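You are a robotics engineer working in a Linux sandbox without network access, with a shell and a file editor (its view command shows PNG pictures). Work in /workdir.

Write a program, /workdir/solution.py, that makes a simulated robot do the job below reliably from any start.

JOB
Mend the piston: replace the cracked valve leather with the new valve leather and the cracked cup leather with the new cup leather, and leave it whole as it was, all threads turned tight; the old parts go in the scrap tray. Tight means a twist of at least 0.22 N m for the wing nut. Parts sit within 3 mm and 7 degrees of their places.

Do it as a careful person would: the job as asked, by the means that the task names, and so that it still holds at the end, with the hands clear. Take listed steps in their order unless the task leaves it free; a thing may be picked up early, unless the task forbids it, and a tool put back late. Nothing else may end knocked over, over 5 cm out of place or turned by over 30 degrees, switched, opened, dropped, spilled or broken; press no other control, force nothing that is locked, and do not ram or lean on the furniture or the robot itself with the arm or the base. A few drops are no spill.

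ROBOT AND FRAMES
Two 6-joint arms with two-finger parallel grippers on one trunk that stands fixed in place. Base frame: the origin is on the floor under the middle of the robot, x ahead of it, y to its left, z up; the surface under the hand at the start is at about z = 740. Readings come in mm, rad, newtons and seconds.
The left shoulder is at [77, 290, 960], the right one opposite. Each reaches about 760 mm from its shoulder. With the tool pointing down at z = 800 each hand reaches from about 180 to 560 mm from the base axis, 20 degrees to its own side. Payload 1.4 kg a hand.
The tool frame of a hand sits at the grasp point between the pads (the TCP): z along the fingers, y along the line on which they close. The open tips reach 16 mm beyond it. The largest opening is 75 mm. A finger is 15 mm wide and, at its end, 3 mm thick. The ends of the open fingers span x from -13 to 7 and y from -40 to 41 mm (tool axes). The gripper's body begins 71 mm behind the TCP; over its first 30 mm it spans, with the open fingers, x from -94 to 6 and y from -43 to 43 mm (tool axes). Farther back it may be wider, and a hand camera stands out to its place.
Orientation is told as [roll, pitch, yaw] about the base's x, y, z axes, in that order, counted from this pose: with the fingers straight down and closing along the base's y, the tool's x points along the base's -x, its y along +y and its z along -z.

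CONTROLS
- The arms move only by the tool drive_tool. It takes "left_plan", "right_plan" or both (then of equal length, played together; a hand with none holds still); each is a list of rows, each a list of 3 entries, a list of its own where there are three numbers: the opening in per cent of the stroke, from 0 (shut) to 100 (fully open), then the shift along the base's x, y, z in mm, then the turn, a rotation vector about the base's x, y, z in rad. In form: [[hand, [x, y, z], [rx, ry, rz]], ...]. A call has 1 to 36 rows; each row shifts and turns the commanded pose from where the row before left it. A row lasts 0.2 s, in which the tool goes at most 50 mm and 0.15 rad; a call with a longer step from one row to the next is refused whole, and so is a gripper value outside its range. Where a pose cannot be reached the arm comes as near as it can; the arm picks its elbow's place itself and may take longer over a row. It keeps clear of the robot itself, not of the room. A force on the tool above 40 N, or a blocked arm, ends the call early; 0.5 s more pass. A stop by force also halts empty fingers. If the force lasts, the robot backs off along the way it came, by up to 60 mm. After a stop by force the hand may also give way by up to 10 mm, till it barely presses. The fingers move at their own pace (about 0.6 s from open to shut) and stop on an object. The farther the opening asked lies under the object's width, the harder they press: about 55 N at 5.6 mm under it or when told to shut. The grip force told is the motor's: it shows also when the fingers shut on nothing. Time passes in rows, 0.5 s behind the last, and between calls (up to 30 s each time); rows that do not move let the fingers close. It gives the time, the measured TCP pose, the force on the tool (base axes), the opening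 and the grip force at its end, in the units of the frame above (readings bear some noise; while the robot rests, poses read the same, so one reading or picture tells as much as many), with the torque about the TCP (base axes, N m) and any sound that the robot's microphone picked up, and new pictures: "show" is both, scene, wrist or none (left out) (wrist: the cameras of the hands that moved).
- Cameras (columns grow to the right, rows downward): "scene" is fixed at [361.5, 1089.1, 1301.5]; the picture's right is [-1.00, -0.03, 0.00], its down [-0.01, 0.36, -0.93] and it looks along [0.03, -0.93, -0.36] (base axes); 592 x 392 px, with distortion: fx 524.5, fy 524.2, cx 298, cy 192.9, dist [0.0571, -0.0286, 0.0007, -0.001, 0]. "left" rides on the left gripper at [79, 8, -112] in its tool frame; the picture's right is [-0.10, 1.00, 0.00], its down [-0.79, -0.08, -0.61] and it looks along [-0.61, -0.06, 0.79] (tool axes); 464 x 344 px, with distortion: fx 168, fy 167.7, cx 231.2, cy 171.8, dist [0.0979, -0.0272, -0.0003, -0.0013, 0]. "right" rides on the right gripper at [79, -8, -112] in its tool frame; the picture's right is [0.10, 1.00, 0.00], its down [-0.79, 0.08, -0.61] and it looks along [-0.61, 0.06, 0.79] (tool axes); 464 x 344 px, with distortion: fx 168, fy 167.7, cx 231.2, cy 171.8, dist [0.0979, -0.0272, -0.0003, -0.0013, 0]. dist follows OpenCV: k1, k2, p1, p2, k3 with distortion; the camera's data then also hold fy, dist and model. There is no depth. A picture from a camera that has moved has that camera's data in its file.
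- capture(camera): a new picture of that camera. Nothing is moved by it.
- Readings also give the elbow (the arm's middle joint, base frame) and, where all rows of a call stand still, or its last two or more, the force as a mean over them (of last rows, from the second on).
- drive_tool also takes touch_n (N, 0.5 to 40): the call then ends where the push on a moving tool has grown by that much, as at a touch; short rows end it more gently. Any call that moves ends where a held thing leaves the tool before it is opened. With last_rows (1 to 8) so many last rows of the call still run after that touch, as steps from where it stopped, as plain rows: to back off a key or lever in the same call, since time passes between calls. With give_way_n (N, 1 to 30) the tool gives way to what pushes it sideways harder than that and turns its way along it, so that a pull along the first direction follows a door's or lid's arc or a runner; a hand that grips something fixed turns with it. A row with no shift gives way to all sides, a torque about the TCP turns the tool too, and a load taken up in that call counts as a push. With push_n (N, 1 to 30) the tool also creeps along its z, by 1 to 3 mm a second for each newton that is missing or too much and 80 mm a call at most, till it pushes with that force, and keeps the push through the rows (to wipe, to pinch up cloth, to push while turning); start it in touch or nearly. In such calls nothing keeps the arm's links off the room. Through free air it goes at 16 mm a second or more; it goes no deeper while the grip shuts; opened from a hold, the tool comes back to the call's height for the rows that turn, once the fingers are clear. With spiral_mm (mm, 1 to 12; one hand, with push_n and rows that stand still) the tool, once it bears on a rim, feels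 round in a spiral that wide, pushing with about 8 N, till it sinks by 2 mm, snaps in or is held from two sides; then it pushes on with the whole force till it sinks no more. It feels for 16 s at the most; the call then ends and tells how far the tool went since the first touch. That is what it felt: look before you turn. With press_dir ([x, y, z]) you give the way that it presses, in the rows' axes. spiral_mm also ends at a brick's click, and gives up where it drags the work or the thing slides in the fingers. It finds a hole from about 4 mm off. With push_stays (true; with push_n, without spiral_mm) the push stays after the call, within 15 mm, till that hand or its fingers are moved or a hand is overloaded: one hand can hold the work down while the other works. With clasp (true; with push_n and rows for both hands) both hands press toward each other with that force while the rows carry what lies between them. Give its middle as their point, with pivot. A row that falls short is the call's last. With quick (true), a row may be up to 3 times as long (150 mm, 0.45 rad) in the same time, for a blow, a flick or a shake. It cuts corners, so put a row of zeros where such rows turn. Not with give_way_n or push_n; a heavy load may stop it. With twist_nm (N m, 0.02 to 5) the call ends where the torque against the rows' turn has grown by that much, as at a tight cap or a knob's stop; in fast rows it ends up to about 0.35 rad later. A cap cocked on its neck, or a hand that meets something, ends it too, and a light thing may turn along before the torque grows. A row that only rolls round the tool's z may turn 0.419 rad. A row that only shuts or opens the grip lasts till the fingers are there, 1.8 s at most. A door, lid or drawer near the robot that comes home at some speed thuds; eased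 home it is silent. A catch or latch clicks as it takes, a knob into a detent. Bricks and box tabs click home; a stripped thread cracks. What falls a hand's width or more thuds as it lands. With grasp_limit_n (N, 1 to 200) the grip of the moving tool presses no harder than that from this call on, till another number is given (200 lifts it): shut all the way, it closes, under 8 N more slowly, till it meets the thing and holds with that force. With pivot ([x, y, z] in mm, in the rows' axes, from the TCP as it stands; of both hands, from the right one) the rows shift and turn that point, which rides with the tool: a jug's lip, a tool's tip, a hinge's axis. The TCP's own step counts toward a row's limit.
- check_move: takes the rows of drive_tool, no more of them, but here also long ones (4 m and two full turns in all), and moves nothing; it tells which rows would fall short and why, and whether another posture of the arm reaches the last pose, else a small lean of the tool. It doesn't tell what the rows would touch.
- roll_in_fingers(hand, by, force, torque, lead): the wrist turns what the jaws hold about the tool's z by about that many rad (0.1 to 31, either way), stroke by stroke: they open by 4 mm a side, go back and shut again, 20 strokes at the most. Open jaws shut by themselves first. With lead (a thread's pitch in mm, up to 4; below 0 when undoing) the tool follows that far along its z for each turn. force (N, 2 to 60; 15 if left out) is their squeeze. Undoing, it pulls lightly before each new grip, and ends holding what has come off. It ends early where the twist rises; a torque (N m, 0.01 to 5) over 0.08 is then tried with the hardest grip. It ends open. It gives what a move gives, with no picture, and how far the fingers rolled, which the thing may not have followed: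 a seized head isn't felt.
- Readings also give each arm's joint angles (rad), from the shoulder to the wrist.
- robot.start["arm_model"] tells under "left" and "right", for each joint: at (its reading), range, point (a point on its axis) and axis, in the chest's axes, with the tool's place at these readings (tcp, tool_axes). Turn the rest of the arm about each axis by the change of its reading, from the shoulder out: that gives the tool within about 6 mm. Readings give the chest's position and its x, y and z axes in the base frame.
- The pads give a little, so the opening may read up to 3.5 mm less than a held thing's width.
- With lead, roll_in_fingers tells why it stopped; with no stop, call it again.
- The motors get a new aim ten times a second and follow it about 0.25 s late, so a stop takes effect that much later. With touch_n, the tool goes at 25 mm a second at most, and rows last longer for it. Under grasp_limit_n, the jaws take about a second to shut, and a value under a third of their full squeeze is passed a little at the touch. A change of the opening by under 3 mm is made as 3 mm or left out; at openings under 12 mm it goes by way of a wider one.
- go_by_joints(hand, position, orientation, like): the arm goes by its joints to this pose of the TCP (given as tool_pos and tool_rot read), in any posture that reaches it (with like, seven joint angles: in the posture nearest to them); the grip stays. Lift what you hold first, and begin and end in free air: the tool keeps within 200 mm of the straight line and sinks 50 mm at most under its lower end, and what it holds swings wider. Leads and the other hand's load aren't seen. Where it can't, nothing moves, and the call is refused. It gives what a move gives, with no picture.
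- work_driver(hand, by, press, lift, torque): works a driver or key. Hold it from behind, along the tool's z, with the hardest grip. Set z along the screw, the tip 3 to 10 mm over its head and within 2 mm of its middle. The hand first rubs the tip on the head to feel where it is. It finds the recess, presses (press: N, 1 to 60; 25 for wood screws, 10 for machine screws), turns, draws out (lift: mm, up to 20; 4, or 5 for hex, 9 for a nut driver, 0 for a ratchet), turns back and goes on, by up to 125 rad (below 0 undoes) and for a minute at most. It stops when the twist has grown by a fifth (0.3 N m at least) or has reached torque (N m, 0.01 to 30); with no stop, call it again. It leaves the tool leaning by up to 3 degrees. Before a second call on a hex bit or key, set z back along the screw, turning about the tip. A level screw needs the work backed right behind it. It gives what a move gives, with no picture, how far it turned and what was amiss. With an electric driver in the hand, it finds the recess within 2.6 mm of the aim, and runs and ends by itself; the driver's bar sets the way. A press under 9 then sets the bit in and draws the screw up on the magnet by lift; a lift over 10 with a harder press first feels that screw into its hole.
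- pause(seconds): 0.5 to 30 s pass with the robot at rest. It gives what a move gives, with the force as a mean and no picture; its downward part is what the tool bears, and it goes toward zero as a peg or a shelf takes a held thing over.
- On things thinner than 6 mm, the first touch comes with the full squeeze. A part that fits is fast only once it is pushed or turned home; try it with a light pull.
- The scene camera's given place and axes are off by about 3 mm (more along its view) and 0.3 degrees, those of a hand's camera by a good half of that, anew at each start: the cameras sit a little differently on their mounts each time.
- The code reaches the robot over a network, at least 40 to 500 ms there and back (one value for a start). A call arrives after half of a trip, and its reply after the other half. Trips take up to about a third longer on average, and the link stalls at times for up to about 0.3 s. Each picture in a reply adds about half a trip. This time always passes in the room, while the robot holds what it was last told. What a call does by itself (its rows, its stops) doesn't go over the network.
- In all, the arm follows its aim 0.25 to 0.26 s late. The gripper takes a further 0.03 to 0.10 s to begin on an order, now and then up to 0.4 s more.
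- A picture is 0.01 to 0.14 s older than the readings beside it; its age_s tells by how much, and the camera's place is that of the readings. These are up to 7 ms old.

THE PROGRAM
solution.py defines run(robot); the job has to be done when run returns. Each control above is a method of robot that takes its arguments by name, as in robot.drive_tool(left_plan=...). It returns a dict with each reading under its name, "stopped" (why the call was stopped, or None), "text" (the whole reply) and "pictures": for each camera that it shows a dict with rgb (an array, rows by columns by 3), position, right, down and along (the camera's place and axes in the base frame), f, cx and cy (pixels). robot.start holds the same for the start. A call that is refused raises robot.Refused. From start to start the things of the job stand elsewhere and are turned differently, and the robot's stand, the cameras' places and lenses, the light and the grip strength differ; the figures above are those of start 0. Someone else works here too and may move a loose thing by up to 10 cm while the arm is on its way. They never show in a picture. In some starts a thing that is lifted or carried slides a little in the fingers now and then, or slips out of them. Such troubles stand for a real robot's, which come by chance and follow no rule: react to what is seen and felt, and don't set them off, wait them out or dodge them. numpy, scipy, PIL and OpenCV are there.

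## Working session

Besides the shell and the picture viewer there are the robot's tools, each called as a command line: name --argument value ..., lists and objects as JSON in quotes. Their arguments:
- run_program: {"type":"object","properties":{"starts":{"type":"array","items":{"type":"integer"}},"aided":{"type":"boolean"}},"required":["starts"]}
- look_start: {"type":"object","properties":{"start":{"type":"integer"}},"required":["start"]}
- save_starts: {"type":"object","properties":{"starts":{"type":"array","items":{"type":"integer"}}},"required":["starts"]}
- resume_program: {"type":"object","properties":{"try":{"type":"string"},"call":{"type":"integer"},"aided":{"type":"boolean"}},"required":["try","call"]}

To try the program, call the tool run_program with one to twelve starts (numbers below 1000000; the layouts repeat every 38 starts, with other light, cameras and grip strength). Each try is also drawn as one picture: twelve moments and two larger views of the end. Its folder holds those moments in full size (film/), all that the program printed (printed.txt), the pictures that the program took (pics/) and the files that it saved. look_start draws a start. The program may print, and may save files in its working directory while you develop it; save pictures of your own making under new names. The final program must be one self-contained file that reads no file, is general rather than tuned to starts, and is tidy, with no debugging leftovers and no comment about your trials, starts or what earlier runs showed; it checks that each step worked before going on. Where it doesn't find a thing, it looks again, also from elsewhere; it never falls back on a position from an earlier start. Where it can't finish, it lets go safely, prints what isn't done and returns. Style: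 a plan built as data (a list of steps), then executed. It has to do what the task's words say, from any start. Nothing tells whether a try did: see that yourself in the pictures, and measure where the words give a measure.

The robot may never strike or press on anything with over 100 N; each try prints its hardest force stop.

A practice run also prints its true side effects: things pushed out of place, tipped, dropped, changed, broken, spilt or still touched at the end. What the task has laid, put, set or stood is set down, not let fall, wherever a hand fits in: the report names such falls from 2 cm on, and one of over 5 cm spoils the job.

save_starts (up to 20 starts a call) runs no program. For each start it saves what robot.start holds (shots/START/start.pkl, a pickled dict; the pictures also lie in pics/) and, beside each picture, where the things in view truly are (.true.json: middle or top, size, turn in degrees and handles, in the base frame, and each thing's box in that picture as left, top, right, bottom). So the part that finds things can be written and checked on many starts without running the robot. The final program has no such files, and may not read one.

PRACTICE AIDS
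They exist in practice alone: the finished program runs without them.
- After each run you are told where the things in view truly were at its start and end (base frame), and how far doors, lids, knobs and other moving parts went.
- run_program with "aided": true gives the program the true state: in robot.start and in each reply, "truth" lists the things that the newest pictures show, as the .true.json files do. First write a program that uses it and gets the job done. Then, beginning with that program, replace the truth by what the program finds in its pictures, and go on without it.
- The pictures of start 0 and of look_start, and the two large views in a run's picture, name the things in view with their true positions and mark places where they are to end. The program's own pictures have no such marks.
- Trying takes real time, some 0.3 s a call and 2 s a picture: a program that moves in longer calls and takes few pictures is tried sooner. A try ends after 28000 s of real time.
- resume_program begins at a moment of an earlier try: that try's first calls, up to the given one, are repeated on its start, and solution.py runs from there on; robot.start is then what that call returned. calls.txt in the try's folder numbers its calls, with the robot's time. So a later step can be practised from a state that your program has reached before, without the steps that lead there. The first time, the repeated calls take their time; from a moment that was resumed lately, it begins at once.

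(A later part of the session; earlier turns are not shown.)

View /workdir/tmp/m0.png

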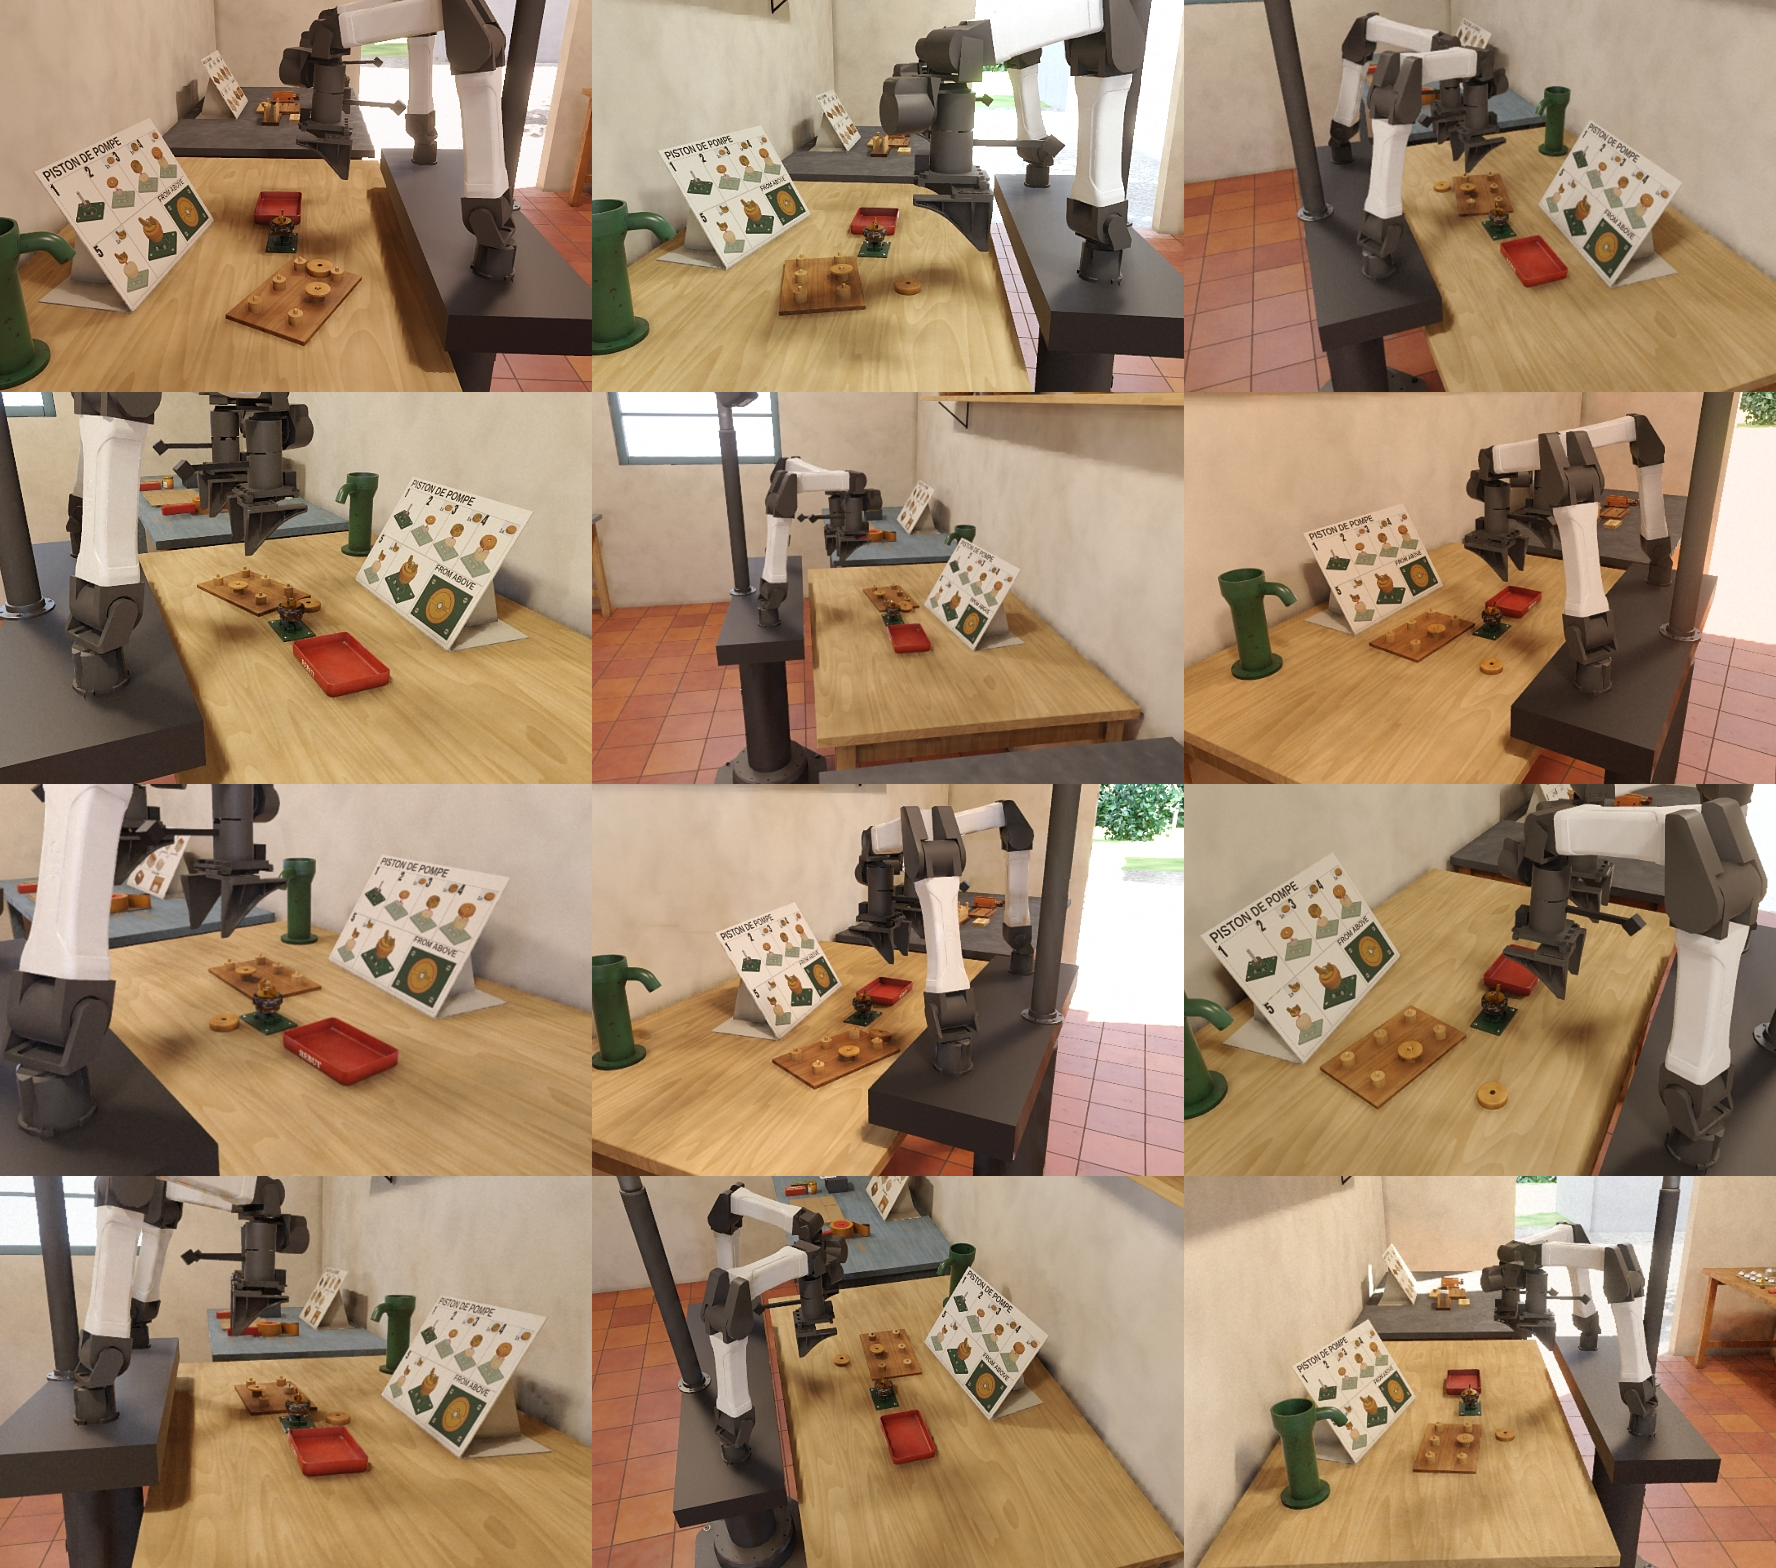

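```bash
cd /workdir; cat > solution.py <<'E'
import numpy as np, pickle
from scipy.spatial.transform import Rotation as Rot
LOG=[]
def run(robot):
    last=robot.start
    print(last['truth'])
    T={t['name']:t for t in last['truth'] if 'centre' in t} if isinstance(last['truth'],list) else {t['name']:t for t in last['truth']['things'] if 'centre' in t}
    h='left'
    cmd=[np.array(last[h+'_tool_pos']),Rot.from_euler('xyz',last[h+'_tool_rot'])]
    def go(p,e=(0,0,0),g=100,show='wrist'):
        p=np.array(p,float); R=Rot.from_euler('xyz',e)
        d=p-cmd[0]; r=(R*cmd[1].inv()).as_rotvec()
        n=int(max(np.linalg.norm(d)/35,np.linalg.norm(r)/0.12))+1
        rows=[[g,list(d/n),list(r/n)]]*n+[[g,[0,0,0],[0,0,0]]]*2
        o=robot.drive_tool(**{h+'_plan':rows},show=show)
        cmd[:]=[p,R]
        print('GO',p,e,'->',o[h+'_tool_pos'],o[h+'_tool_rot'],o[h+'_ft_force'],o[h+'_wrist_torque'],o['stopped'],o['t'])
        LOG.append(o)
        return o
    c=np.array(T['wing nut']['centre'])
    o=go(c+[0,0,150]); print(o['text']); print(o.keys())
    go(c+[0,0,90])
    go(c+[0,0,45],show='both')
    go(c+[60,0,45])
    go(c+[75,0,0])
    go(c+[60,0,45])
    go(c+[0,0,45],(0,0,-0.8))
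    go(c+[0,0,45],(0,0,-1.5))
    go(c+[0,0,45],(0,-0.5,0))
    go(c+[-20,0,40],(0,-0.7,0))
    go(c+[0,0,90],(0,0,0))
    c=np.array(T['new valve leather']['centre'])
    go(c+[0,0,90])
    go(c+[0,0,40])
    go(c+[60,0,40])
    c=np.array(T['new cup leather']['centre'])
    go(c+[0,0,90])
    go(c+[0,0,50])
    go(c+[0,0,50],g=50)
    go(c+[0,0,50],g=0)
    print(robot.check_move(left_plan=[[100,[300,0,0],[0,0,0]],[100,[100,0,0],[0,0,0]]]))
    pickle.dump(LOG,open('log.pkl','wb'))
E
```

```text
(no output)
```

run_program --starts '[22]' --aided true

```text
start 22: the program ran to its end; ended at 30 s after 19 calls; force stops 0; side effects: none; picture: runs/003_start22/film.png
truly, at the start (base frame, mm): new valve leather middle [451.0, 158.0, 772.0], turned -91.0 degrees; new cup leather middle [334.0, 142.0, 747.0], turned 80.0 degrees; wing nut middle [435.0, -20.0, 808.0], turned -90.0 degrees; cracked cup leather middle [435.0, -20.0, 789.0], turned -90.0 degrees; scrap tray top [455.0, -205.0, 744.0], turned -90.0 degrees; peg board middle [493.0, 157.0, 759.0], turned -91.0 degrees; scrap tray middle [455.0, -205.0, 754.0], turned -90.0 degrees
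truly, at the end (base frame, mm): new valve leather middle [451.0, 156.0, 772.0], turned -106.0 degrees; valve seat middle [435.0, -20.0, 783.0], turned -90.0 degrees; new cup leather middle [343.0, 138.0, 747.0], turned 80.0 degrees; wing nut middle [435.0, -20.0, 808.0], turned -90.0 degrees; cracked valve leather middle [435.0, -20.0, 772.0], turned -90.0 degrees; cracked cup leather middle [435.0, -20.0, 789.0], turned -90.0 degrees; scrap tray top [455.0, -205.0, 744.0], turned -90.0 degrees; peg board middle [494.0, 157.0, 759.0], turned -91.0 degrees; scrap tray middle [455.0, -205.0, 754.0], turned -90.0 degrees
 [451. 158. 812.] (0, 0, 0) -> [380.1, 219.7, 778.3] [-0.004, -0.656, 0.002] [-1.1, 0.2, 0.6] [0.02, 0.0, 0.02] None 23.0
GO [511. 158. 812.] (0, 0, 0) -> [436.9, 221.7, 776.0] [0.0, -0.654, 0.002] [-1.9, 0.2, 1.4] [0.05, -0.03, 0.04] None 24.4
GO [334. 142. 837.] (0, 0, 0) -> [323.5, 208.9, 792.6] [-0.01, -0.658, -0.002] [1.1, -0.2, 1.5] [0.01, 0.03, -0.07] None 26.0
GO [334. 142. 797.] (0, 0, 0) -> [329.9, 204.7, 759.1] [-0.035, -0.691, 0.017] [-0.4, 0.4, 3.7] [-0.07, 0.01, -0.05] None 27.4
GO [334. 142. 797.] (0, 0, 0) -> [324.9, 207.0, 754.9] [-0.023, -0.667, 0.011] [-0.4, 0.5, 0.4] [-0.01, -0.03, -0.04] None 28.9
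GO [334. 142. 797.] (0, 0, 0) -> [323.0, 207.9, 754.1] [-0.018, -0.665, 0.007] [-0.3, 0.8, -0.5] [-0.04, -0.02, 0.02] None 30.3
{'stopped': None, 'text': 'left hand would fall short: row 2 (row 2: the arm is stretched; short by 21.0 mm and 0.0 rad; no clear posture reaches the last pose from here; it does with the tool turned by [0.0, -0.524, 0.0] rad about the base axes)', 'left hand would fall short': 'row 2 (row 2: the arm is stretched; short by 21.0 mm and 0.0 rad; no clear posture reaches the last pose from here; it does with the tool turned by [0.0, -0.524, 0.0] rad about the base axes)', 'truth': [{'name': 'new valve leather', 'centre': [451.0, 156.0, 772.0], 'size': [48.0, 48.0, 4.0], 'yaw': -106.0, 'tilt': 0, 'foot_top_z': [770.0, 774.0]}, {'name': 'valve seat', 'centre': [435.0, -20.0, 783.0], 'size': [49.0, 49.0, 18.0], 'yaw': -90.0, 'tilt': 0, 'foot_top_z': [774.0, 792.0]}, {'name': 'new cup leather', 'centre': [343.0, 138.0, 747.0], 'size': [57.0, 57.0, 14.0], 'yaw': 80.0, 'tilt': 0, 'foot_top_z': [740.0, 754.0]}, {'name': 'wing nut', 'centre': [435.0, -20.0, 808.0], 'size': [48.0, 40.0, 24.0], 'yaw': -90.0, 'tilt': 0, 'foot_top_z': [796.0, 820.0]}, {'name': 'cracked valve leather', 'centre': [435.0, -20.0, 772.0], 'size': [48.0, 48.0, 4.0], 'yaw': -90.0, 'tilt': 0, 'foot_top_z': [770.0, 774.0]}, {'name': 'cracked cup leather', 'centre': [435.0, -20.0, 789.0], 'size': [57.0, 57.0, 14.0], 'yaw': -90.0, 'tilt': 0, 'foot_top_z': [781.0, 796.0]}, {'name': 'scrap tray', 'top': [455.0, -205.0, 744.0], 'size': [156.0, 106.0], 'yaw': -90.0}, {'name': 'peg board', 'centre': [494.0, 157.0, 759.0], 'size': [250.0, 164.0, 38.0], 'yaw': -91.0, 'tilt': 0, 'foot_top_z': [740.0, 778.0]}, {'name': 'scrap tray', 'centre': [455.0, -205.0, 754.0], 'size': [170.0, 120.0, 28.0],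 'yaw': -90.0, 'tilt': 0, 'foot_top_z': [740.0, 768.0]}], 'pictures': {}}
```

```bash
cd /workdir; ls runs runs/003_start22 runs/003_start22/pics; cat runs/003_start22/printed.txt | cut -c1-900; cat runs/003_start22/calls.txt | cut -c1-200
```

```text
runs:
003_start22

runs/003_start22:
calls.txt
film
film.png
log.pkl
pics
printed.txt
solution.py

runs/003_start22/pics:
000_left.json
000_left.png
000_right.json
000_right.png
000_scene.json
000_scene.png
001_left.json
001_left.png
002_left.json
002_left.png
003_left.json
003_left.png
003_scene.json
003_scene.png
004_left.json
004_left.png
005_left.json
005_left.png
006_left.json
006_left.png
007_left.json
007_left.png
009_left.json
009_left.png
010_left.json
010_left.png
012_left.json
012_left.png
013_left.json
013_left.png
014_left.json
014_left.png
015_left.json
015_left.png
017_left.json
017_left.png
018_left.json
018_left.png
019_left.json
019_left.png
020_left.json
020_left.png
022_left.json
022_left.png
[{'name': 'new valve leather', 'centre': [451.0, 158.0, 772.0], 'size': [48.0, 48.0, 4.0], 'yaw': -91.0, 'tilt': 0, 'foot_top_z': [770.0, 774.0]}, {'name': 'new cup leather', 'centre': [334.0, 142.0, 747.0], 'size': [57.0, 57.0, 14.0], 'yaw': 80.0, 'tilt': 0, 'foot_top_z': [740.0, 754.0]}, {'name': 'wing nut', 'centre': [435.0, -20.0, 808.0], 'size': [48.0, 40.0, 24.0], 'yaw': -90.0, 'tilt': 0, 'foot_top_z': [796.0, 820.0]}, {'name': 'cracked cup leather', 'centre': [435.0, -20.0, 789.0], 'size': [57.0, 57.0, 14.0], 'yaw': -90.0, 'tilt': 0, 'foot_top_z': [781.0, 796.0]}, {'name': 'scrap tray', 'top': [455.0, -205.0, 744.0], 'size': [156.0, 106.0], 'yaw': -90.0}, {'name': 'peg board', 'centre': [493.0, 157.0, 759.0], 'size': [250.0, 164.0, 38.0], 'yaw': -91.0, 'tilt': 0, 'foot_top_z': [740.0, 778.0]}, {'name': 'scrap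 tray', 'centre': [455.0, -205.0, 754.0], 'size': [170.0, 120.0, 28.0], '
GO [435. -20. 958.] (0, 0, 0) -> [381.7, 43.5, 965.9] [-0.009, -0.004, -0.005] [-6.4, 4.9, -2.8] [-0.01, -0.06, -0.02] None 1.4
t: 1.4
left_tool_pos: [381.7, 43.5, 965.9]
left_tool_rot: [-0.009, -0.004, -0.005]
left_ft_force: [-6.4, 4.9, -2.8]
left_wrist_torque: [-0.01, -0.06, -0.02]
left_grip_width: 75.0
left_grip_force: 0.2
left_joint angles: [0.609, 0.74, 0.0, 0.866, 1.527, 1.566, 0.606]
left_elbow: [221.9, 186.9, 1154.9]
left hand out of reach, approached as far as the arm can: row 4 (row 4: joint 4 at its end (1 is at the shoulder); short by 13.0 mm and 0.0 rad)
right_tool_pos: [253.2, -101.5, 1009.6]
right_tool_rot: [0.003, 0.002, 0.0]
right_ft_force: [0.4, 1.6, 0.1]
right_wrist_torque: [0.0, 0.0, 0.0]
right_grip_width: 75.0
right_grip_force: 0.0
right_joint angles: [0.695, 0.147, 0.0, 1.552, 1.443, 1.567, 0.695]
right_elbow: [105.0, -263.1, 1221.1]
left joints allow a turn about the tool's z of: [0.175, -1.396]
chest position: [-0.2, -0.1, 959.7]
chest axes: [[1.0, 0.0, 0.0], [0.0, 1.0, 0.0], [0.0, 0.0, 1.0]]
dict_keys(['stopped', 'text', 't', 'left_tool_pos', 'left_tool_rot', 'left_ft_force', 'left_wrist_torque', 'left_grip_width', 'left_grip_force', 'left_joint angles', 'left_elbow', 'left hand out of reach, approached as far as the arm can', 'right_tool_pos', 'right_tool_rot', 'right_ft_force', 'right_wrist_torque', 'right_grip_width', 'right_grip_force', 'right_joint angles', 'right_elbow', "left joints allow a turn about the tool's z of", 'chest position', 'chest axes', 'truth', 'pictures'])
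GO [435. -20. 898.] (0, 0, 0) -> [382.9, 40.6, 905.0] [-0.009, -0.004, -0.005] [1.1, -0.5, 0.5] [-0.03, 0.03, 0.02] None 2.8
GO [435. -20. 853.] (0, 0, 0) -> [383.2, 40.9, 864.4] [-0.014, -0.009, -0.003] [0.7, -0.3, 0.5] [-0.01, 0.05, 0.01] None 4.2
GO [495. -20. 853.] (0, 0, 0) -> [443.6, 40.1, 867.4] [-0.016, -0.016, -0.002] [-0.9, 0.3, 0.1] [-0.01, 0.02, 0.04] None 5.7
GO [510. -20. 808.] (0, 0, 0) -> [455.8, 42.4, 819.0] [-0.007, -0.002, -0.002] [-2.3, 0.8, 0.9] [0.05, 0.05, 0.02] None 7.1
GO [495. -20. 853.] (0, 0, 0) -> [444.1, 44.9, 859.0] [-0.007, -0.004, -0.003] [0.9, -0.7, 0.1] [-0.05, 0.0, -0.01] None 8.5
GO [435. -20. 853.] (0, 0, -0.8) -> [382.3, 42.4, 858.7] [-0.005, 0.004, -0.794] [0.5, -1.3, -0.5] [-0.01, 0.03, 0.04] None 11.0
GO [435. -20. 853.] (0, 0, -1.5) -> [382.8, 44.2, 858.9] [-0.01, 0.001, -1.497] [-0.2, 0.2, -0.5] [0.0, 0.03, -0.01] None 13.2
GO [435. -20. 853.] (0, -0.5, 0) -> [382.1, 43.2, 859.5] [0.001, -0.492, -0.009] [2.0, -0.2, 0.1] [-0.01, 0.01, -0.04] None 17.1
GO [415. -20. 848.] (0, -0.7, 0) -> [362.0, 42.9, 855.6] [-0.007, -0.691, -0.005] [0.7, -1.3, -0.1] [-0.03, 0.03, -0.03] None 18.5
GO [435. -20. 898.] (0, 0, 0) -> [363.3, 42.4, 860.9] [-0.005, -0.656, -0.004] [-0.8, 0.4, 0.3] [0.02, -0.03, -0.03] None 19.4
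GO [451. 158. 862.] (0, 0, 0) -> [378.4, 219.2, 825.4] [-0.002, -0.651, 0.002] [0.9, -0.2, 0.0] [0.04, -0.01, 0.02] None 21.6
GO [451. 158. 812.] (0, 0, 0) -> [380.1, 219.7, 778.3] [-0.004, -0.656, 0.002] [-1.1, 0.2, 0.6] [0.02, 0.0, 0.02] None 23.0
GO [511. 158. 812.] (0, 0, 0) -> [436.9, 221.7, 776.0] [0.0, -0.654, 0.002] [-1.9, 0.2, 1.4] [0.05, -0.03, 0.04] None 24.4
GO [334. 142. 837.] (0, 0, 0) -> [323.5, 208.9, 792.6] [-0.01, -0.658, -0.002] [1.1, -0.2, 1.5] [0.01, 0.03, -0.07] None 26.0
GO [334. 142. 797.] (0, 0, 0) -> [329.9, 204.7, 759.1] [-0.035, -0.691, 0.017] [-0.4, 0.4, 3.7] [-0.07, 0.01, -0.05] None 27.4
GO [334. 142. 797.] (0, 0, 0) -> [324.9, 207.0, 754.9] [-0.023, -0.667, 0.011] [-0.4, 0.5, 0.4] [-0.01, -0.03, -0.04] None 28.9
GO [334. 142. 797.] (0, 0, 0) -> [323.0, 207.9, 754.1] [-0.018, -0.665, 0.007] [-0.3, 0.8, -0.5] [-0.04, -0.02, 0.02] None 30.3
{'stopped': None, 'text': 'left hand would fall short: row 2 (row 2: the arm is stretched; short by 21.0 mm and 0.0 rad; no clear posture reaches the last pose from here; it does with the tool turned by [0.0, -0.524, 0.0] rad about the base axes)', 'left hand would fall short': 'row 2 (row 2: the arm is stretched; short by 21.0 mm and 0.0 rad; no clear posture reaches the last pose from here; it does with the tool turned by [0.0, -0.524, 0.0] rad about the base axes)', 'truth': [{'name': 'new valve leather', 'centre': [451.0, 156.0, 772.0], 'size': [48.0, 48.0, 4.0], 'yaw': -106.0, 'tilt': 0, 'foot_top_z': [770.0, 774.0]}, {'name': 'valve seat', 'centre': [435.0, -20.0, 783.0], 'size': [49.0, 49.0, 18.0], 'yaw': -90.0, 'tilt': 0, 'foot_top_z': [774.0, 792.0]}, {'name': 'new cup leather', 'centre': [343.0, 138.0, 747.0], 'size': [57.0, 57.0, 14.0], 'yaw': 80.0, 'tilt': 0, 'foot_top_z': [7
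1 1.4 s drive_tool
2 2.8 s drive_tool
3 4.2 s drive_tool
4 5.7 s drive_tool
5 7.1 s drive_tool
6 8.5 s drive_tool
7 11.0 s drive_tool
8 13.2 s drive_tool
9 17.1 s drive_tool
10 18.5 s drive_tool
11 19.4 s drive_tool
12 21.6 s drive_tool
13 23.0 s drive_tool
14 24.4 s drive_tool
15 26.0 s drive_tool
16 27.4 s drive_tool
17 28.9 s drive_tool
18 30.3 s drive_tool
19 30.4 s check_move
```

View /workdir/runs/003_start22/film.png

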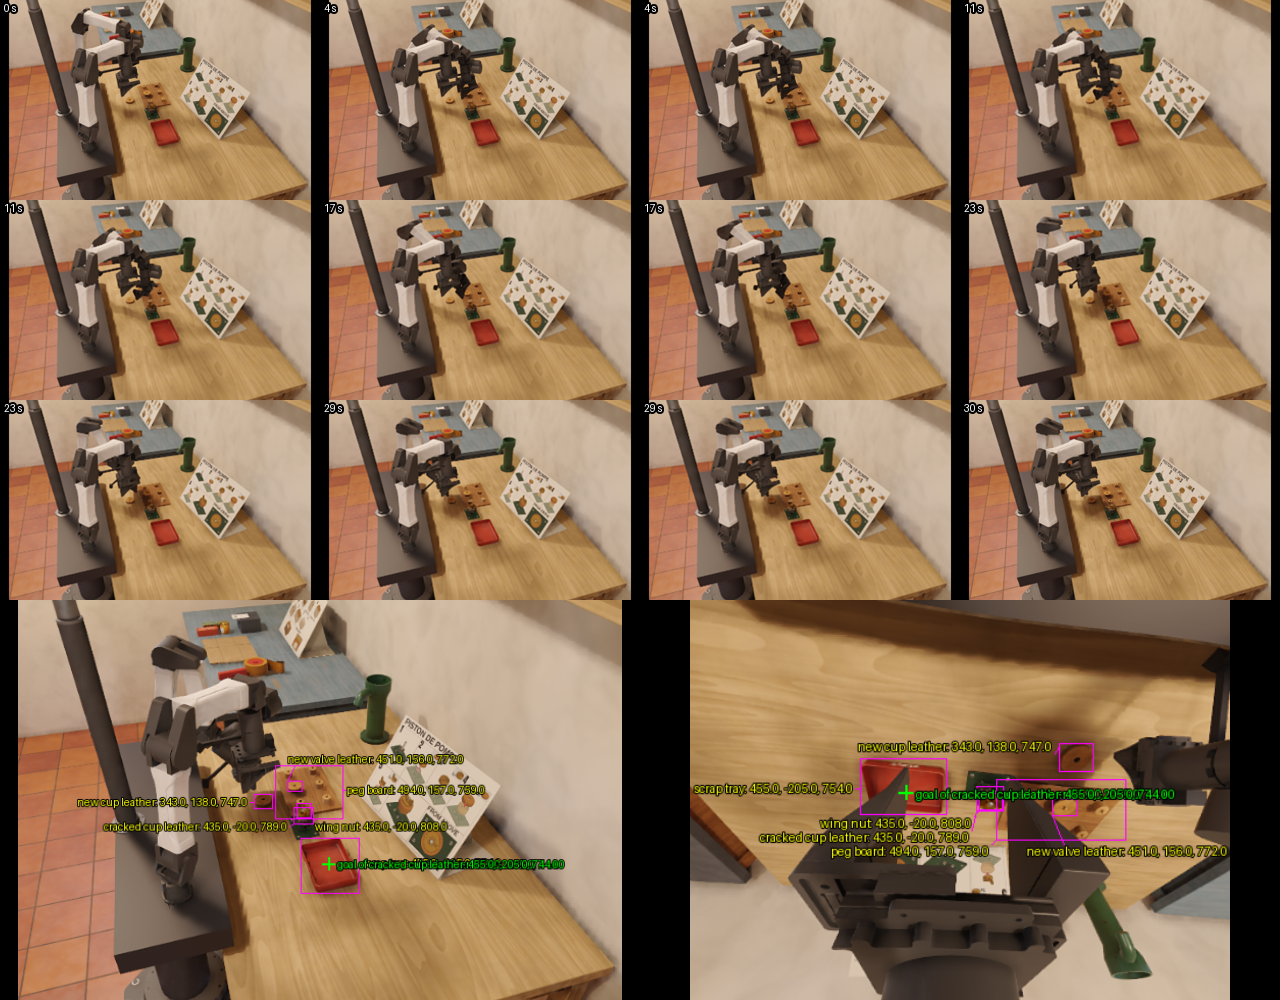

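```bash
cd /workdir; cat > tmp/mont.py <<'E'
import sys, cv2, numpy as np, glob
def mont(files,out,cols=3,scale=1.0,crop=None,flip=False):
    ims=[]
    for f in files:
        im=cv2.imread(f) if isinstance(f,str) else f
        if crop: im=im[crop[1]:crop[3],crop[0]:crop[2]]
        if flip: im=im[::-1,::-1]
        im=cv2.resize(im,None,fx=scale,fy=scale,interpolation=cv2.INTER_CUBIC)
        if isinstance(f,str): cv2.putText(im,f.split('/')[-1][:-4],(3,14),0,0.5,(0,255,255),1)
        ims.append(im)
    H=max(i.shape[0] for i in ims);W=max(i.shape[1] for i in ims)
    ims=[cv2.copyMakeBorder(i,0,H-i.shape[0],0,W-i.shape[1],0) for i in ims]
    while len(ims)%cols: ims.append(np.zeros_like(ims[0]))
    cv2.imwrite(out,np.vstack([np.hstack(ims[i:i+cols]) for i in range(0,len(ims),cols)]))
if __name__=='__main__':
    out=sys.argv[1];cols=int(sys.argv[2]);scale=float(sys.argv[3])
    crop=None if sys.argv[4]=='-' else [int(x) for x in sys.argv[4].split(',')]
    mont(sys.argv[5:],out,cols,scale,crop)
E
P=runs/003_start22/pics; python3 tmp/mont.py tmp/v.png 2 2 - $P/003_left.png $P/004_left.png $P/005_left.png $P/009_left.png
python3 - <<'E'
import pickle
L=pickle.load(open('/workdir/runs/003_start22/log.pkl','rb'))
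for o in L:
    print([ (k,v) for k,v in o.items() if ' ' in k and 'chest' not in k and 'angles' not in k], o['left_joint angles'])
E
```

```text
[('left hand out of reach, approached as far as the arm can', 'row 4 (row 4: joint 4 at its end (1 is at the shoulder); short by 13.0 mm and 0.0 rad)'), ("left joints allow a turn about the tool's z of", [0.175, -1.396])] [0.609, 0.74, 0.0, 0.866, 1.527, 1.566, 0.606]
[('left_mean force', [2.36, -1.74, 0.59]), ('right_mean force', [0.63, 0.22, 0.01]), ("left joints allow a turn about the tool's z of", [1.047, -1.396])] [0.613, 0.728, 0.0, 1.131, 1.276, 1.566, 0.607]
[('left_mean force', [-0.48, -0.2, 1.39]), ('right_mean force', [-0.03, 0.35, -0.12]), ("left joints allow a turn about the tool's z of", [1.571, -1.396])] [0.613, 0.742, 0.0, 1.267, 1.117, 1.566, 0.609]
[('left_mean force', [-3.75, 1.85, -0.52]), ('right_mean force', [0.29, -0.08, 0.02]), ("left joints allow a turn about the tool's z of", [2.618, -1.396])] [0.545, 1.007, 0.0, 0.775, 1.337, 1.566, 0.543]
[('left_mean force', [-7.25, 4.08, -0.46]), ('right_mean force', [0.2, 0.07, 0.11]), ("left joints allow a turn about the tool's z of", [2.618, -1.571])] [0.529, 1.114, 0.0, 0.766, 1.258, 1.566, 0.525]
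[('left_mean force', [2.11, -0.52, -0.65]), ('right_mean force', [0.54, 0.5, 0.2]), ("left joints allow a turn about the tool's z of", [2.618, -1.396])] [0.536, 1.019, 0.0, 0.789, 1.328, 1.566, 0.532]
[('left_mean force', [0.58, -0.52, -0.26]), ('right_mean force', [0.08, 0.11, 0.16]), ("left joints allow a turn about the tool's z of", [0.873, -2.269])] [0.684, 0.799, 0.0, 1.194, 1.154, 1.566, -0.11]
[('left_mean force', [0.02, 0.28, -0.36]), ('right_mean force', [-0.07, 0.04, 0.47]), ("left joints allow a turn about the tool's z of", [0.175, -2.967])] [0.74, 0.744, 0.0, 1.288, 1.119, 1.564, -0.756]
[('left_mean force', [2.96, -1.82, -0.25]), ('right_mean force', [-0.15, 0.08, 0.18]), ("left joints allow a turn about the tool's z of", [0.524, -1.396])] [0.738, 0.41, 0.0, 1.836, 0.515, 1.892, 0.667]
[('left_mean force', [2.44, -2.18, -0.11]), ('right_mean force', [0.23, -0.07, -0.03]), ("left joints allow a turn about the tool's z of", [0.0, -1.222])] [0.838, 0.29, 0.0, 2.094, 0.244, 2.056, 0.7]
[('left hand out of reach, approached as far as the arm can', 'row 1 (row 1: the arm would meet the other arm; short by 5.0 mm and 0.07 rad)'), ("left joints allow a turn about the tool's z of", [0.0, -1.222])] [0.826, 0.295, 0.0, 2.046, 0.314, 2.032, 0.705]
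[('left_mean force', [0.96, -0.79, 0.1]), ('right_mean force', [0.23, -0.12, 0.07]), ("left joints allow a turn about the tool's z of", [2.443, -1.92])] [0.309, 0.091, 0.0, 2.51, -0.086, 1.756, 0.25]
[('left_mean force', [-0.54, -0.78, 1.6]), ('right_mean force', [0.01, 0.17, -0.16]), ("left joints allow a turn about the tool's z of", [2.443, -1.92])] [0.305, 0.281, 0.0, 2.567, -0.34, 1.752, 0.246]
[('left_mean force', [-2.14, 0.12, 1.01]), ('right_mean force', [-0.09, 0.04, 0.11]), ("left joints allow a turn about the tool's z of", [2.269, -1.92])] [0.248, 0.431, 0.0, 2.334, -0.262, 1.723, 0.199]
[('left hand out of reach, approached as far as the arm can', "row 5 (row 5: the arm would meet the robot's body; short by 29.0 mm and 0.0 rad)"), ("left joints allow a turn about the tool's z of", [2.618, -1.745])] [0.426, 0.063, 0.0, 2.747, -0.284, 1.817, 0.344]
[('left_mean force', [-0.56, 1.08, 4.15]), ('right_mean force', [0.31, -0.07, -0.12]), ("left joints allow a turn about the tool's z of", [2.269, -1.745])] [0.431, 0.283, 0.0, 2.78, -0.574, 1.817, 0.351]
[('left_mean force', [0.03, 0.22, 1.01]), ('right_mean force', [0.25, 0.16, 0.17]), ("left joints allow a turn about the tool's z of", [2.269, -1.745])] [0.429, 0.291, 0.0, 2.78, -0.559, 1.815, 0.351]
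[('left_mean force', [0.62, 0.33, 0.31]), ('right_mean force', [0.2, -0.01, -0.09]), ("left joints allow a turn about the tool's z of", [2.269, -1.745])] [0.431, 0.291, 0.0, 2.786, -0.559, 1.819, 0.351]
```

View /workdir/tmp/v.png

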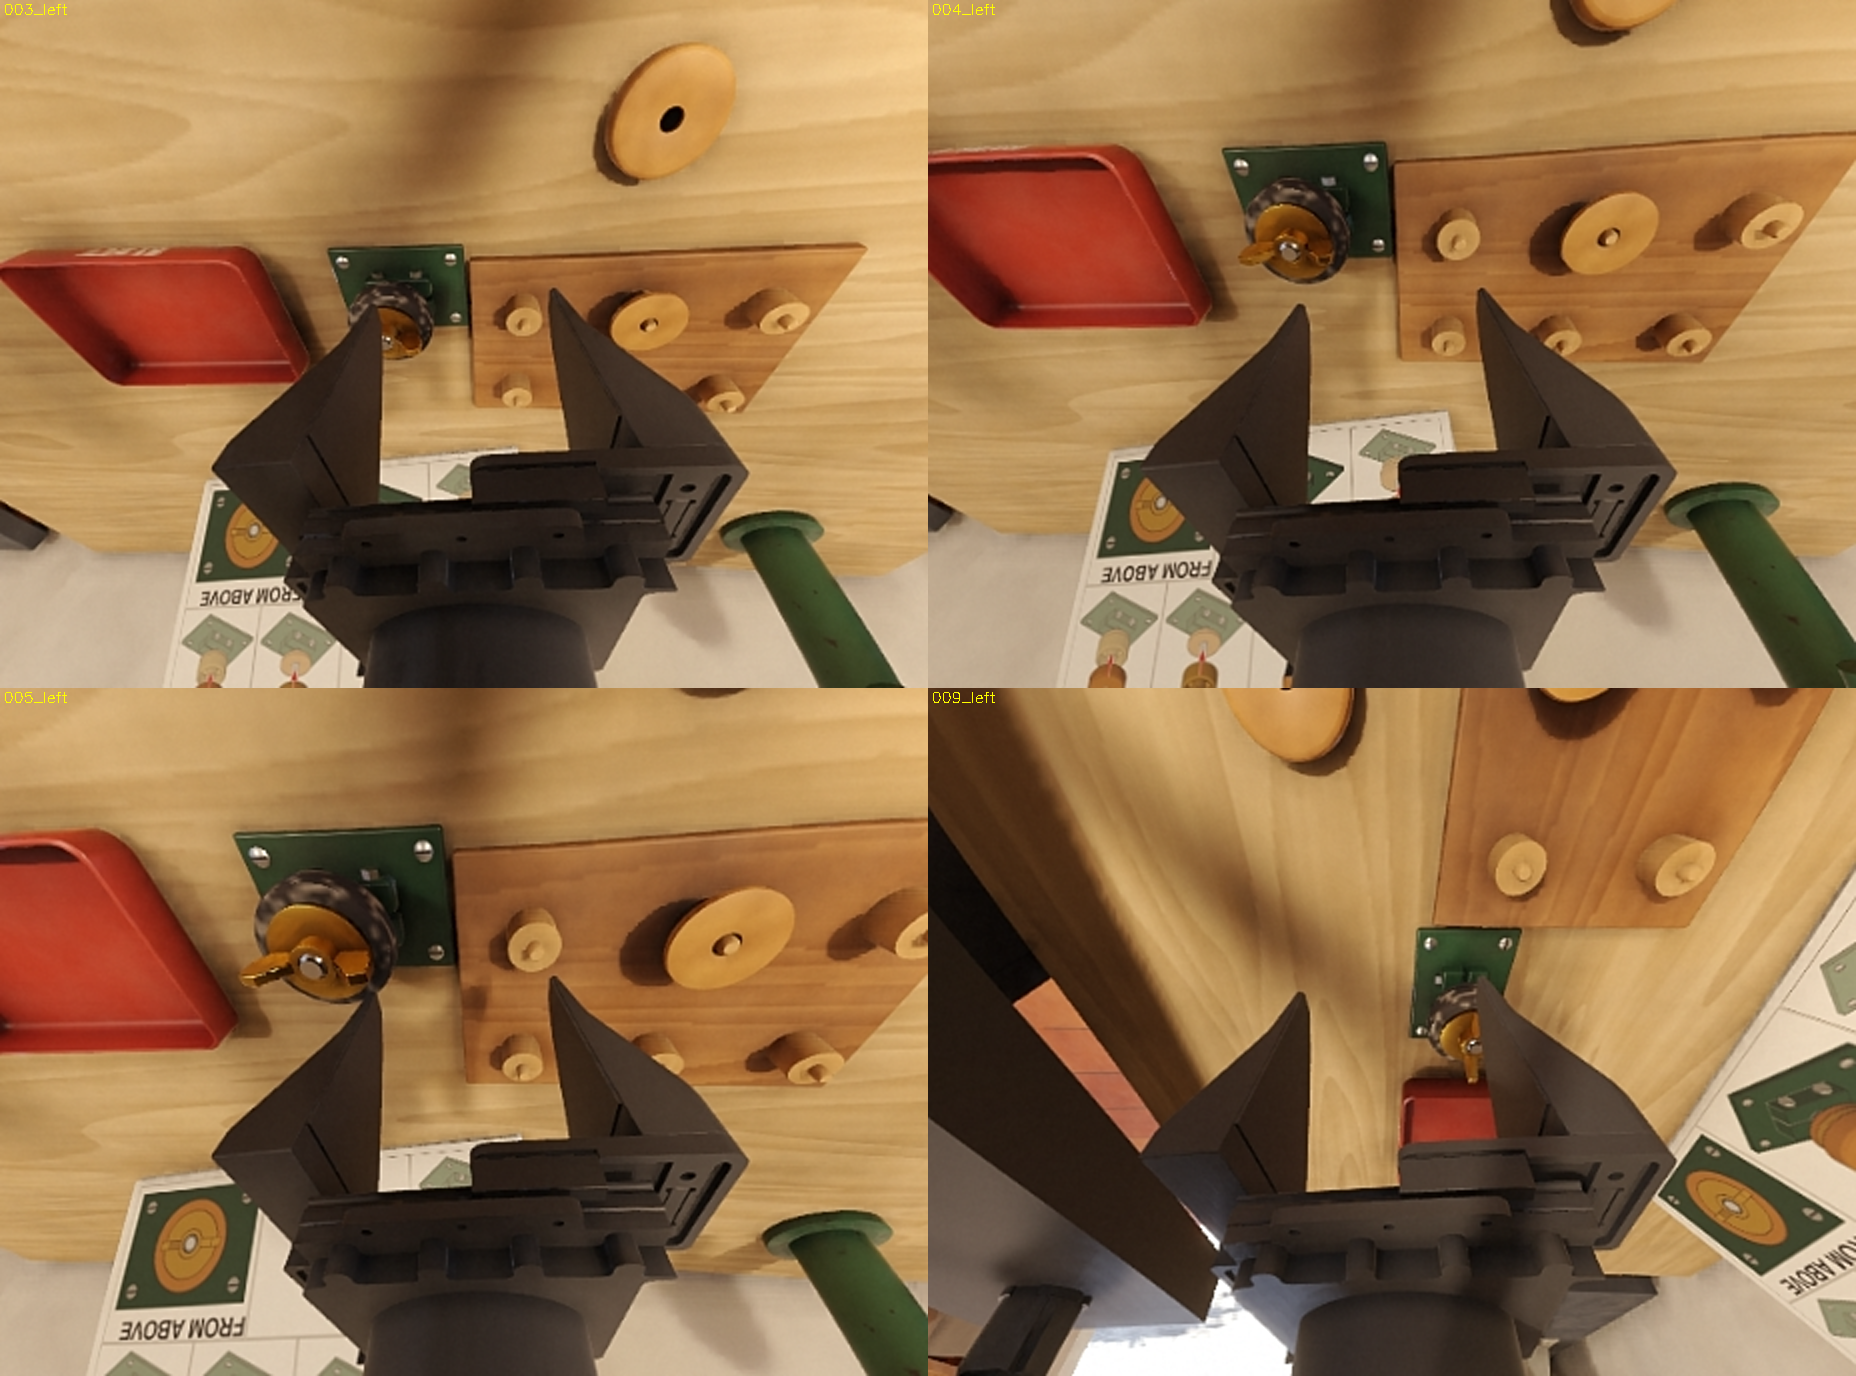

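```bash
cd /workdir; mkdir -p dev; cat > dev/kin.py <<'E'
import numpy as np
from scipy.spatial.transform import Rotation as Rot
DOWN=np.diag([-1.,1.,-1.])
def rv(v): return Rot.from_rotvec(v).as_matrix()
def vec(R): return Rot.from_matrix(R).as_rotvec()
class Kin:
    def __init__(s,m,chest=(0,0,960)):
        s.use=[0,1,3,4,5,6]
        s.at=np.array(m['at'])[s.use]; s.rng=np.array(m['range'])[s.use]
        s.pt=np.array(m['point'])[s.use]+chest; s.ax=np.array(m['axis'])[s.use]
        s.ax/=np.linalg.norm(s.ax,axis=1)[:,None]
        s.tcp=np.array(m['tcp'])+chest; s.R=Rot.from_matrix(np.array(m['tool_axes']).T).as_matrix()
        s.K=np.array([[[0,-a[2],a[1]],[a[2],0,-a[0]],[-a[1],a[0],0]] for a in s.ax]); s.K2=s.K@s.K
    def fk(s,q,jac=False):
        R=np.eye(3);t=np.zeros(3);A=[];P=[]
        for i in range(6):
            A.append(R@s.ax[i]);P.append(R@s.pt[i]+t)
            a=q[i]-s.at[i]; Ri=np.eye(3)+np.sin(a)*s.K[i]+(1-np.cos(a))*s.K2[i]
            t=t+R@(s.pt[i]-Ri@s.pt[i]);R=R@Ri
        p=R@s.tcp+t
        if not jac: return p,R@s.R
        A=np.array(A);P=np.array(P)
        return p,R@s.R,np.vstack([np.cross(A,p-P).T,A.T])
    def ik(s,p,R,q=None):
        q=np.array([0,.8,1.2,1.,1.57,0]) if q is None else q.copy()
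        for _ in range(40):
            p0,R0,J=s.fk(q,True)
            e=np.r_[p-p0,200*vec(R@R0.T)]
            if np.linalg.norm(e)<.3: return q
            J[3:]*=200
            d=np.linalg.solve(J.T@J+100*np.eye(6),J.T@e)
            q=np.clip(q+d/max(1,np.abs(d).max()/.5),s.rng[:,0],s.rng[:,1])
        return None
    def margin(s,q): return np.minimum(q-s.rng[:,0],s.rng[:,1]-q)
def ori(yaw,pitch=0):
    return rv([0,0,yaw])@rv([0,-pitch,0])@DOWN
E
cat > tmp/a.py <<'E'
import sys; sys.path.insert(0,'dev')
from kin import *; import pickle
np.set_printoptions(precision=3,suppress=True,linewidth=170)
d=pickle.load(open('shots/22/start.pkl','rb'))
k=Kin(d['arm_model']['left'])
L=pickle.load(open('/workdir/runs/003_start22/log.pkl','rb'))
for o in L[:10]:
    p,R=k.fk(np.array(o['left_joint angles'])[k.use])
    print(p-o['left_tool_pos'], vec(R@(Rot.from_euler('xyz',o['left_tool_rot']).as_matrix()@DOWN).T))
for pitch in (0,10,20,30,40):
  for yaw in (0,45,90,112):
    if pitch and yaw: continue
    out=[]
    for z in (755,780,810,840,870,900,950):
        rs=[r for r in range(150,750,5) if k.ik(np.array([60+r,300,z]),ori(np.radians(yaw),np.radians(pitch)),np.array([0,.8,1.2,1.,1.57,np.radians(yaw)])) is not None]
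        out.append((z,min(rs),max(rs)))
    print(pitch,yaw,out)
E
python3 tmp/a.py
```

```text
[ 0.554  0.246 -0.131] [ 0.    -0.     0.002]
[ 0.081  0.581 -0.489] [ 0.001  0.001 -0.001]
[-0.005  0.042 -0.18 ] [ 0.001 -0.001 -0.001]
[ 0.196 -0.269 -0.048] [ 0.    -0.001  0.   ]
[-0.367 -0.003 -0.343] [ 0.001  0.001 -0.002]
[ 0.034  0.059 -0.315] [ 0.     0.002 -0.001]
[-0.246  0.216 -0.369] [0.    0.001 0.   ]
[-0.014  0.367 -0.192] [0.001 0.002 0.001]
[ 0.068 -0.09   0.278] [-0.    -0.001  0.   ]
[ 0.103 -0.069 -0.004] [-0.    -0.    -0.001]
0 0 [(755, 150, 490), (780, 150, 485), (810, 150, 480), (840, 150, 475), (870, 150, 465), (900, 150, 450), (950, 150, 415)]
0 45 [(755, 150, 500), (780, 150, 500), (810, 150, 495), (840, 150, 490), (870, 150, 480), (900, 150, 465), (950, 150, 425)]
0 90 [(755, 150, 530), (780, 150, 530), (810, 150, 525), (840, 150, 520), (870, 150, 510), (900, 150, 495), (950, 150, 455)]
0 112 [(755, 150, 550), (780, 150, 545), (810, 150, 540), (840, 150, 535), (870, 150, 525), (900, 150, 510), (950, 150, 475)]
10 0 [(755, 150, 530), (780, 150, 530), (810, 150, 525), (840, 150, 515), (870, 150, 510), (900, 150, 500), (950, 150, 475)]
20 0 [(755, 150, 575), (780, 150, 570), (810, 150, 565), (840, 150, 560), (870, 150, 555), (900, 150, 540), (950, 150, 520)]
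30 0 [(755, 185, 615), (780, 175, 615), (810, 150, 610), (840, 150, 605), (870, 150, 595), (900, 150, 590), (950, 150, 565)]
40 0 [(755, 230, 655), (780, 220, 655), (810, 200, 650), (840, 150, 645), (870, 150, 640), (900, 150, 630), (950, 150, 615)]
```

```bash
cd /workdir; cat > dev/ex_base.py <<'E'
import pickle
np.set_printoptions(precision=2,suppress=True,linewidth=170)
LOG=[]
class A:
    def __init__(s,robot,h):
        s.r=robot;s.h=h;s.o=robot.start;s.g=100
        s.cmd=s.pose()
    def pose(s): return np.array(s.o[s.h+'_tool_pos']),Rot.from_euler('xyz',s.o[s.h+'_tool_rot']).as_matrix()@DOWN
    def say(s,tag):
        o=s.o;h=s.h
        print(tag,'t',o['t'],o[h+'_tool_pos'],o[h+'_tool_rot'],'F',o[h+'_ft_force'],o.get(h+'_mean force'),'T',o[h+'_wrist_torque'],'w',o[h+'_grip_width'],o[h+'_grip_force'],o['stopped'],[(k,v) for k,v in o.items() if not k.startswith(('left_','right_','chest')) and 'allow' not in k and k not in('t','text','truth','pictures','stopped')])
        LOG.append(o)
    def go(s,p,R,g=None,show='wrist',still=2,step=30,**kw):
        if g is not None: s.g=g
        p=np.array(p,float);d=p-s.cmd[0]; r=vec(R@s.cmd[1].T)
        n=int(max(np.linalg.norm(d)/step,np.linalg.norm(r)/0.12))+1
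        rows=[[s.g,list(d/n),list(r/n)]]*n+[[s.g,[0,0,0],[0,0,0]]]*still
        s.o=s.r.drive_tool(**{s.h+'_plan':rows},show=show,**kw)
        s.cmd=(p,R); s.say(f'GO {p} err {s.pose()[0]-p}')
        if s.o['stopped'] or any('reach' in k for k in s.o): s.cmd=s.pose()
        return s.o
def truth(o): return {t['name']:t for t in o['truth'] if 'centre' in t}
E
cat > dev/ex1.py <<'E'
def run(robot):
    T=truth(robot.start); c=np.array(T['wing nut']['centre'])
    arms={h:A(robot,h) for h in('left','right')}
    sg={'left':1,'right':-1}
    for h,a in arms.items(): a.go([270,sg[h]*420,960],ori(sg[h]*.4),show='none')
    for h,a in arms.items():
        az=np.arctan2(c[1]-sg[h]*300,c[0]-60); u=np.array([np.cos(az),np.sin(az),0]); z=np.array([0,0,1.])
        P=.3
        a.go(c-40*u+100*z,ori(az,P))
        a.go(c+60*z,ori(az,P))
        a.go(c+35*z,ori(az,P))
        a.go(c+35*z+35*u,ori(az,P))
        for y in (-.75,-1.5,.75,1.5):
            a.go(c+35*z,ori(az+y,P))
        a.go(c+35*z,ori(az,P))
        a.go(c+35*z,ori(az,.6))
        a.go(c+35*z,ori(az,.8))
        a.go(c+0*z,ori(az,.8))
        a.go(c+35*z,ori(az,.6),show='none')
        a.go(c+35*z-30*u,ori(az,0.05))
        a.go(c-60*u+100*z,ori(az,P),g=60)
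        a.go(c-60*u+100*z,ori(az,P),g=0)
        a.go([270,sg[h]*420,960],ori(sg[h]*.4),g=100,show='none')
    pickle.dump([robot.start]+LOG,open('log.pkl','wb'))
E
cat dev/kin.py dev/ex_base.py dev/ex1.py > solution.py
```

```text
(no output)
```

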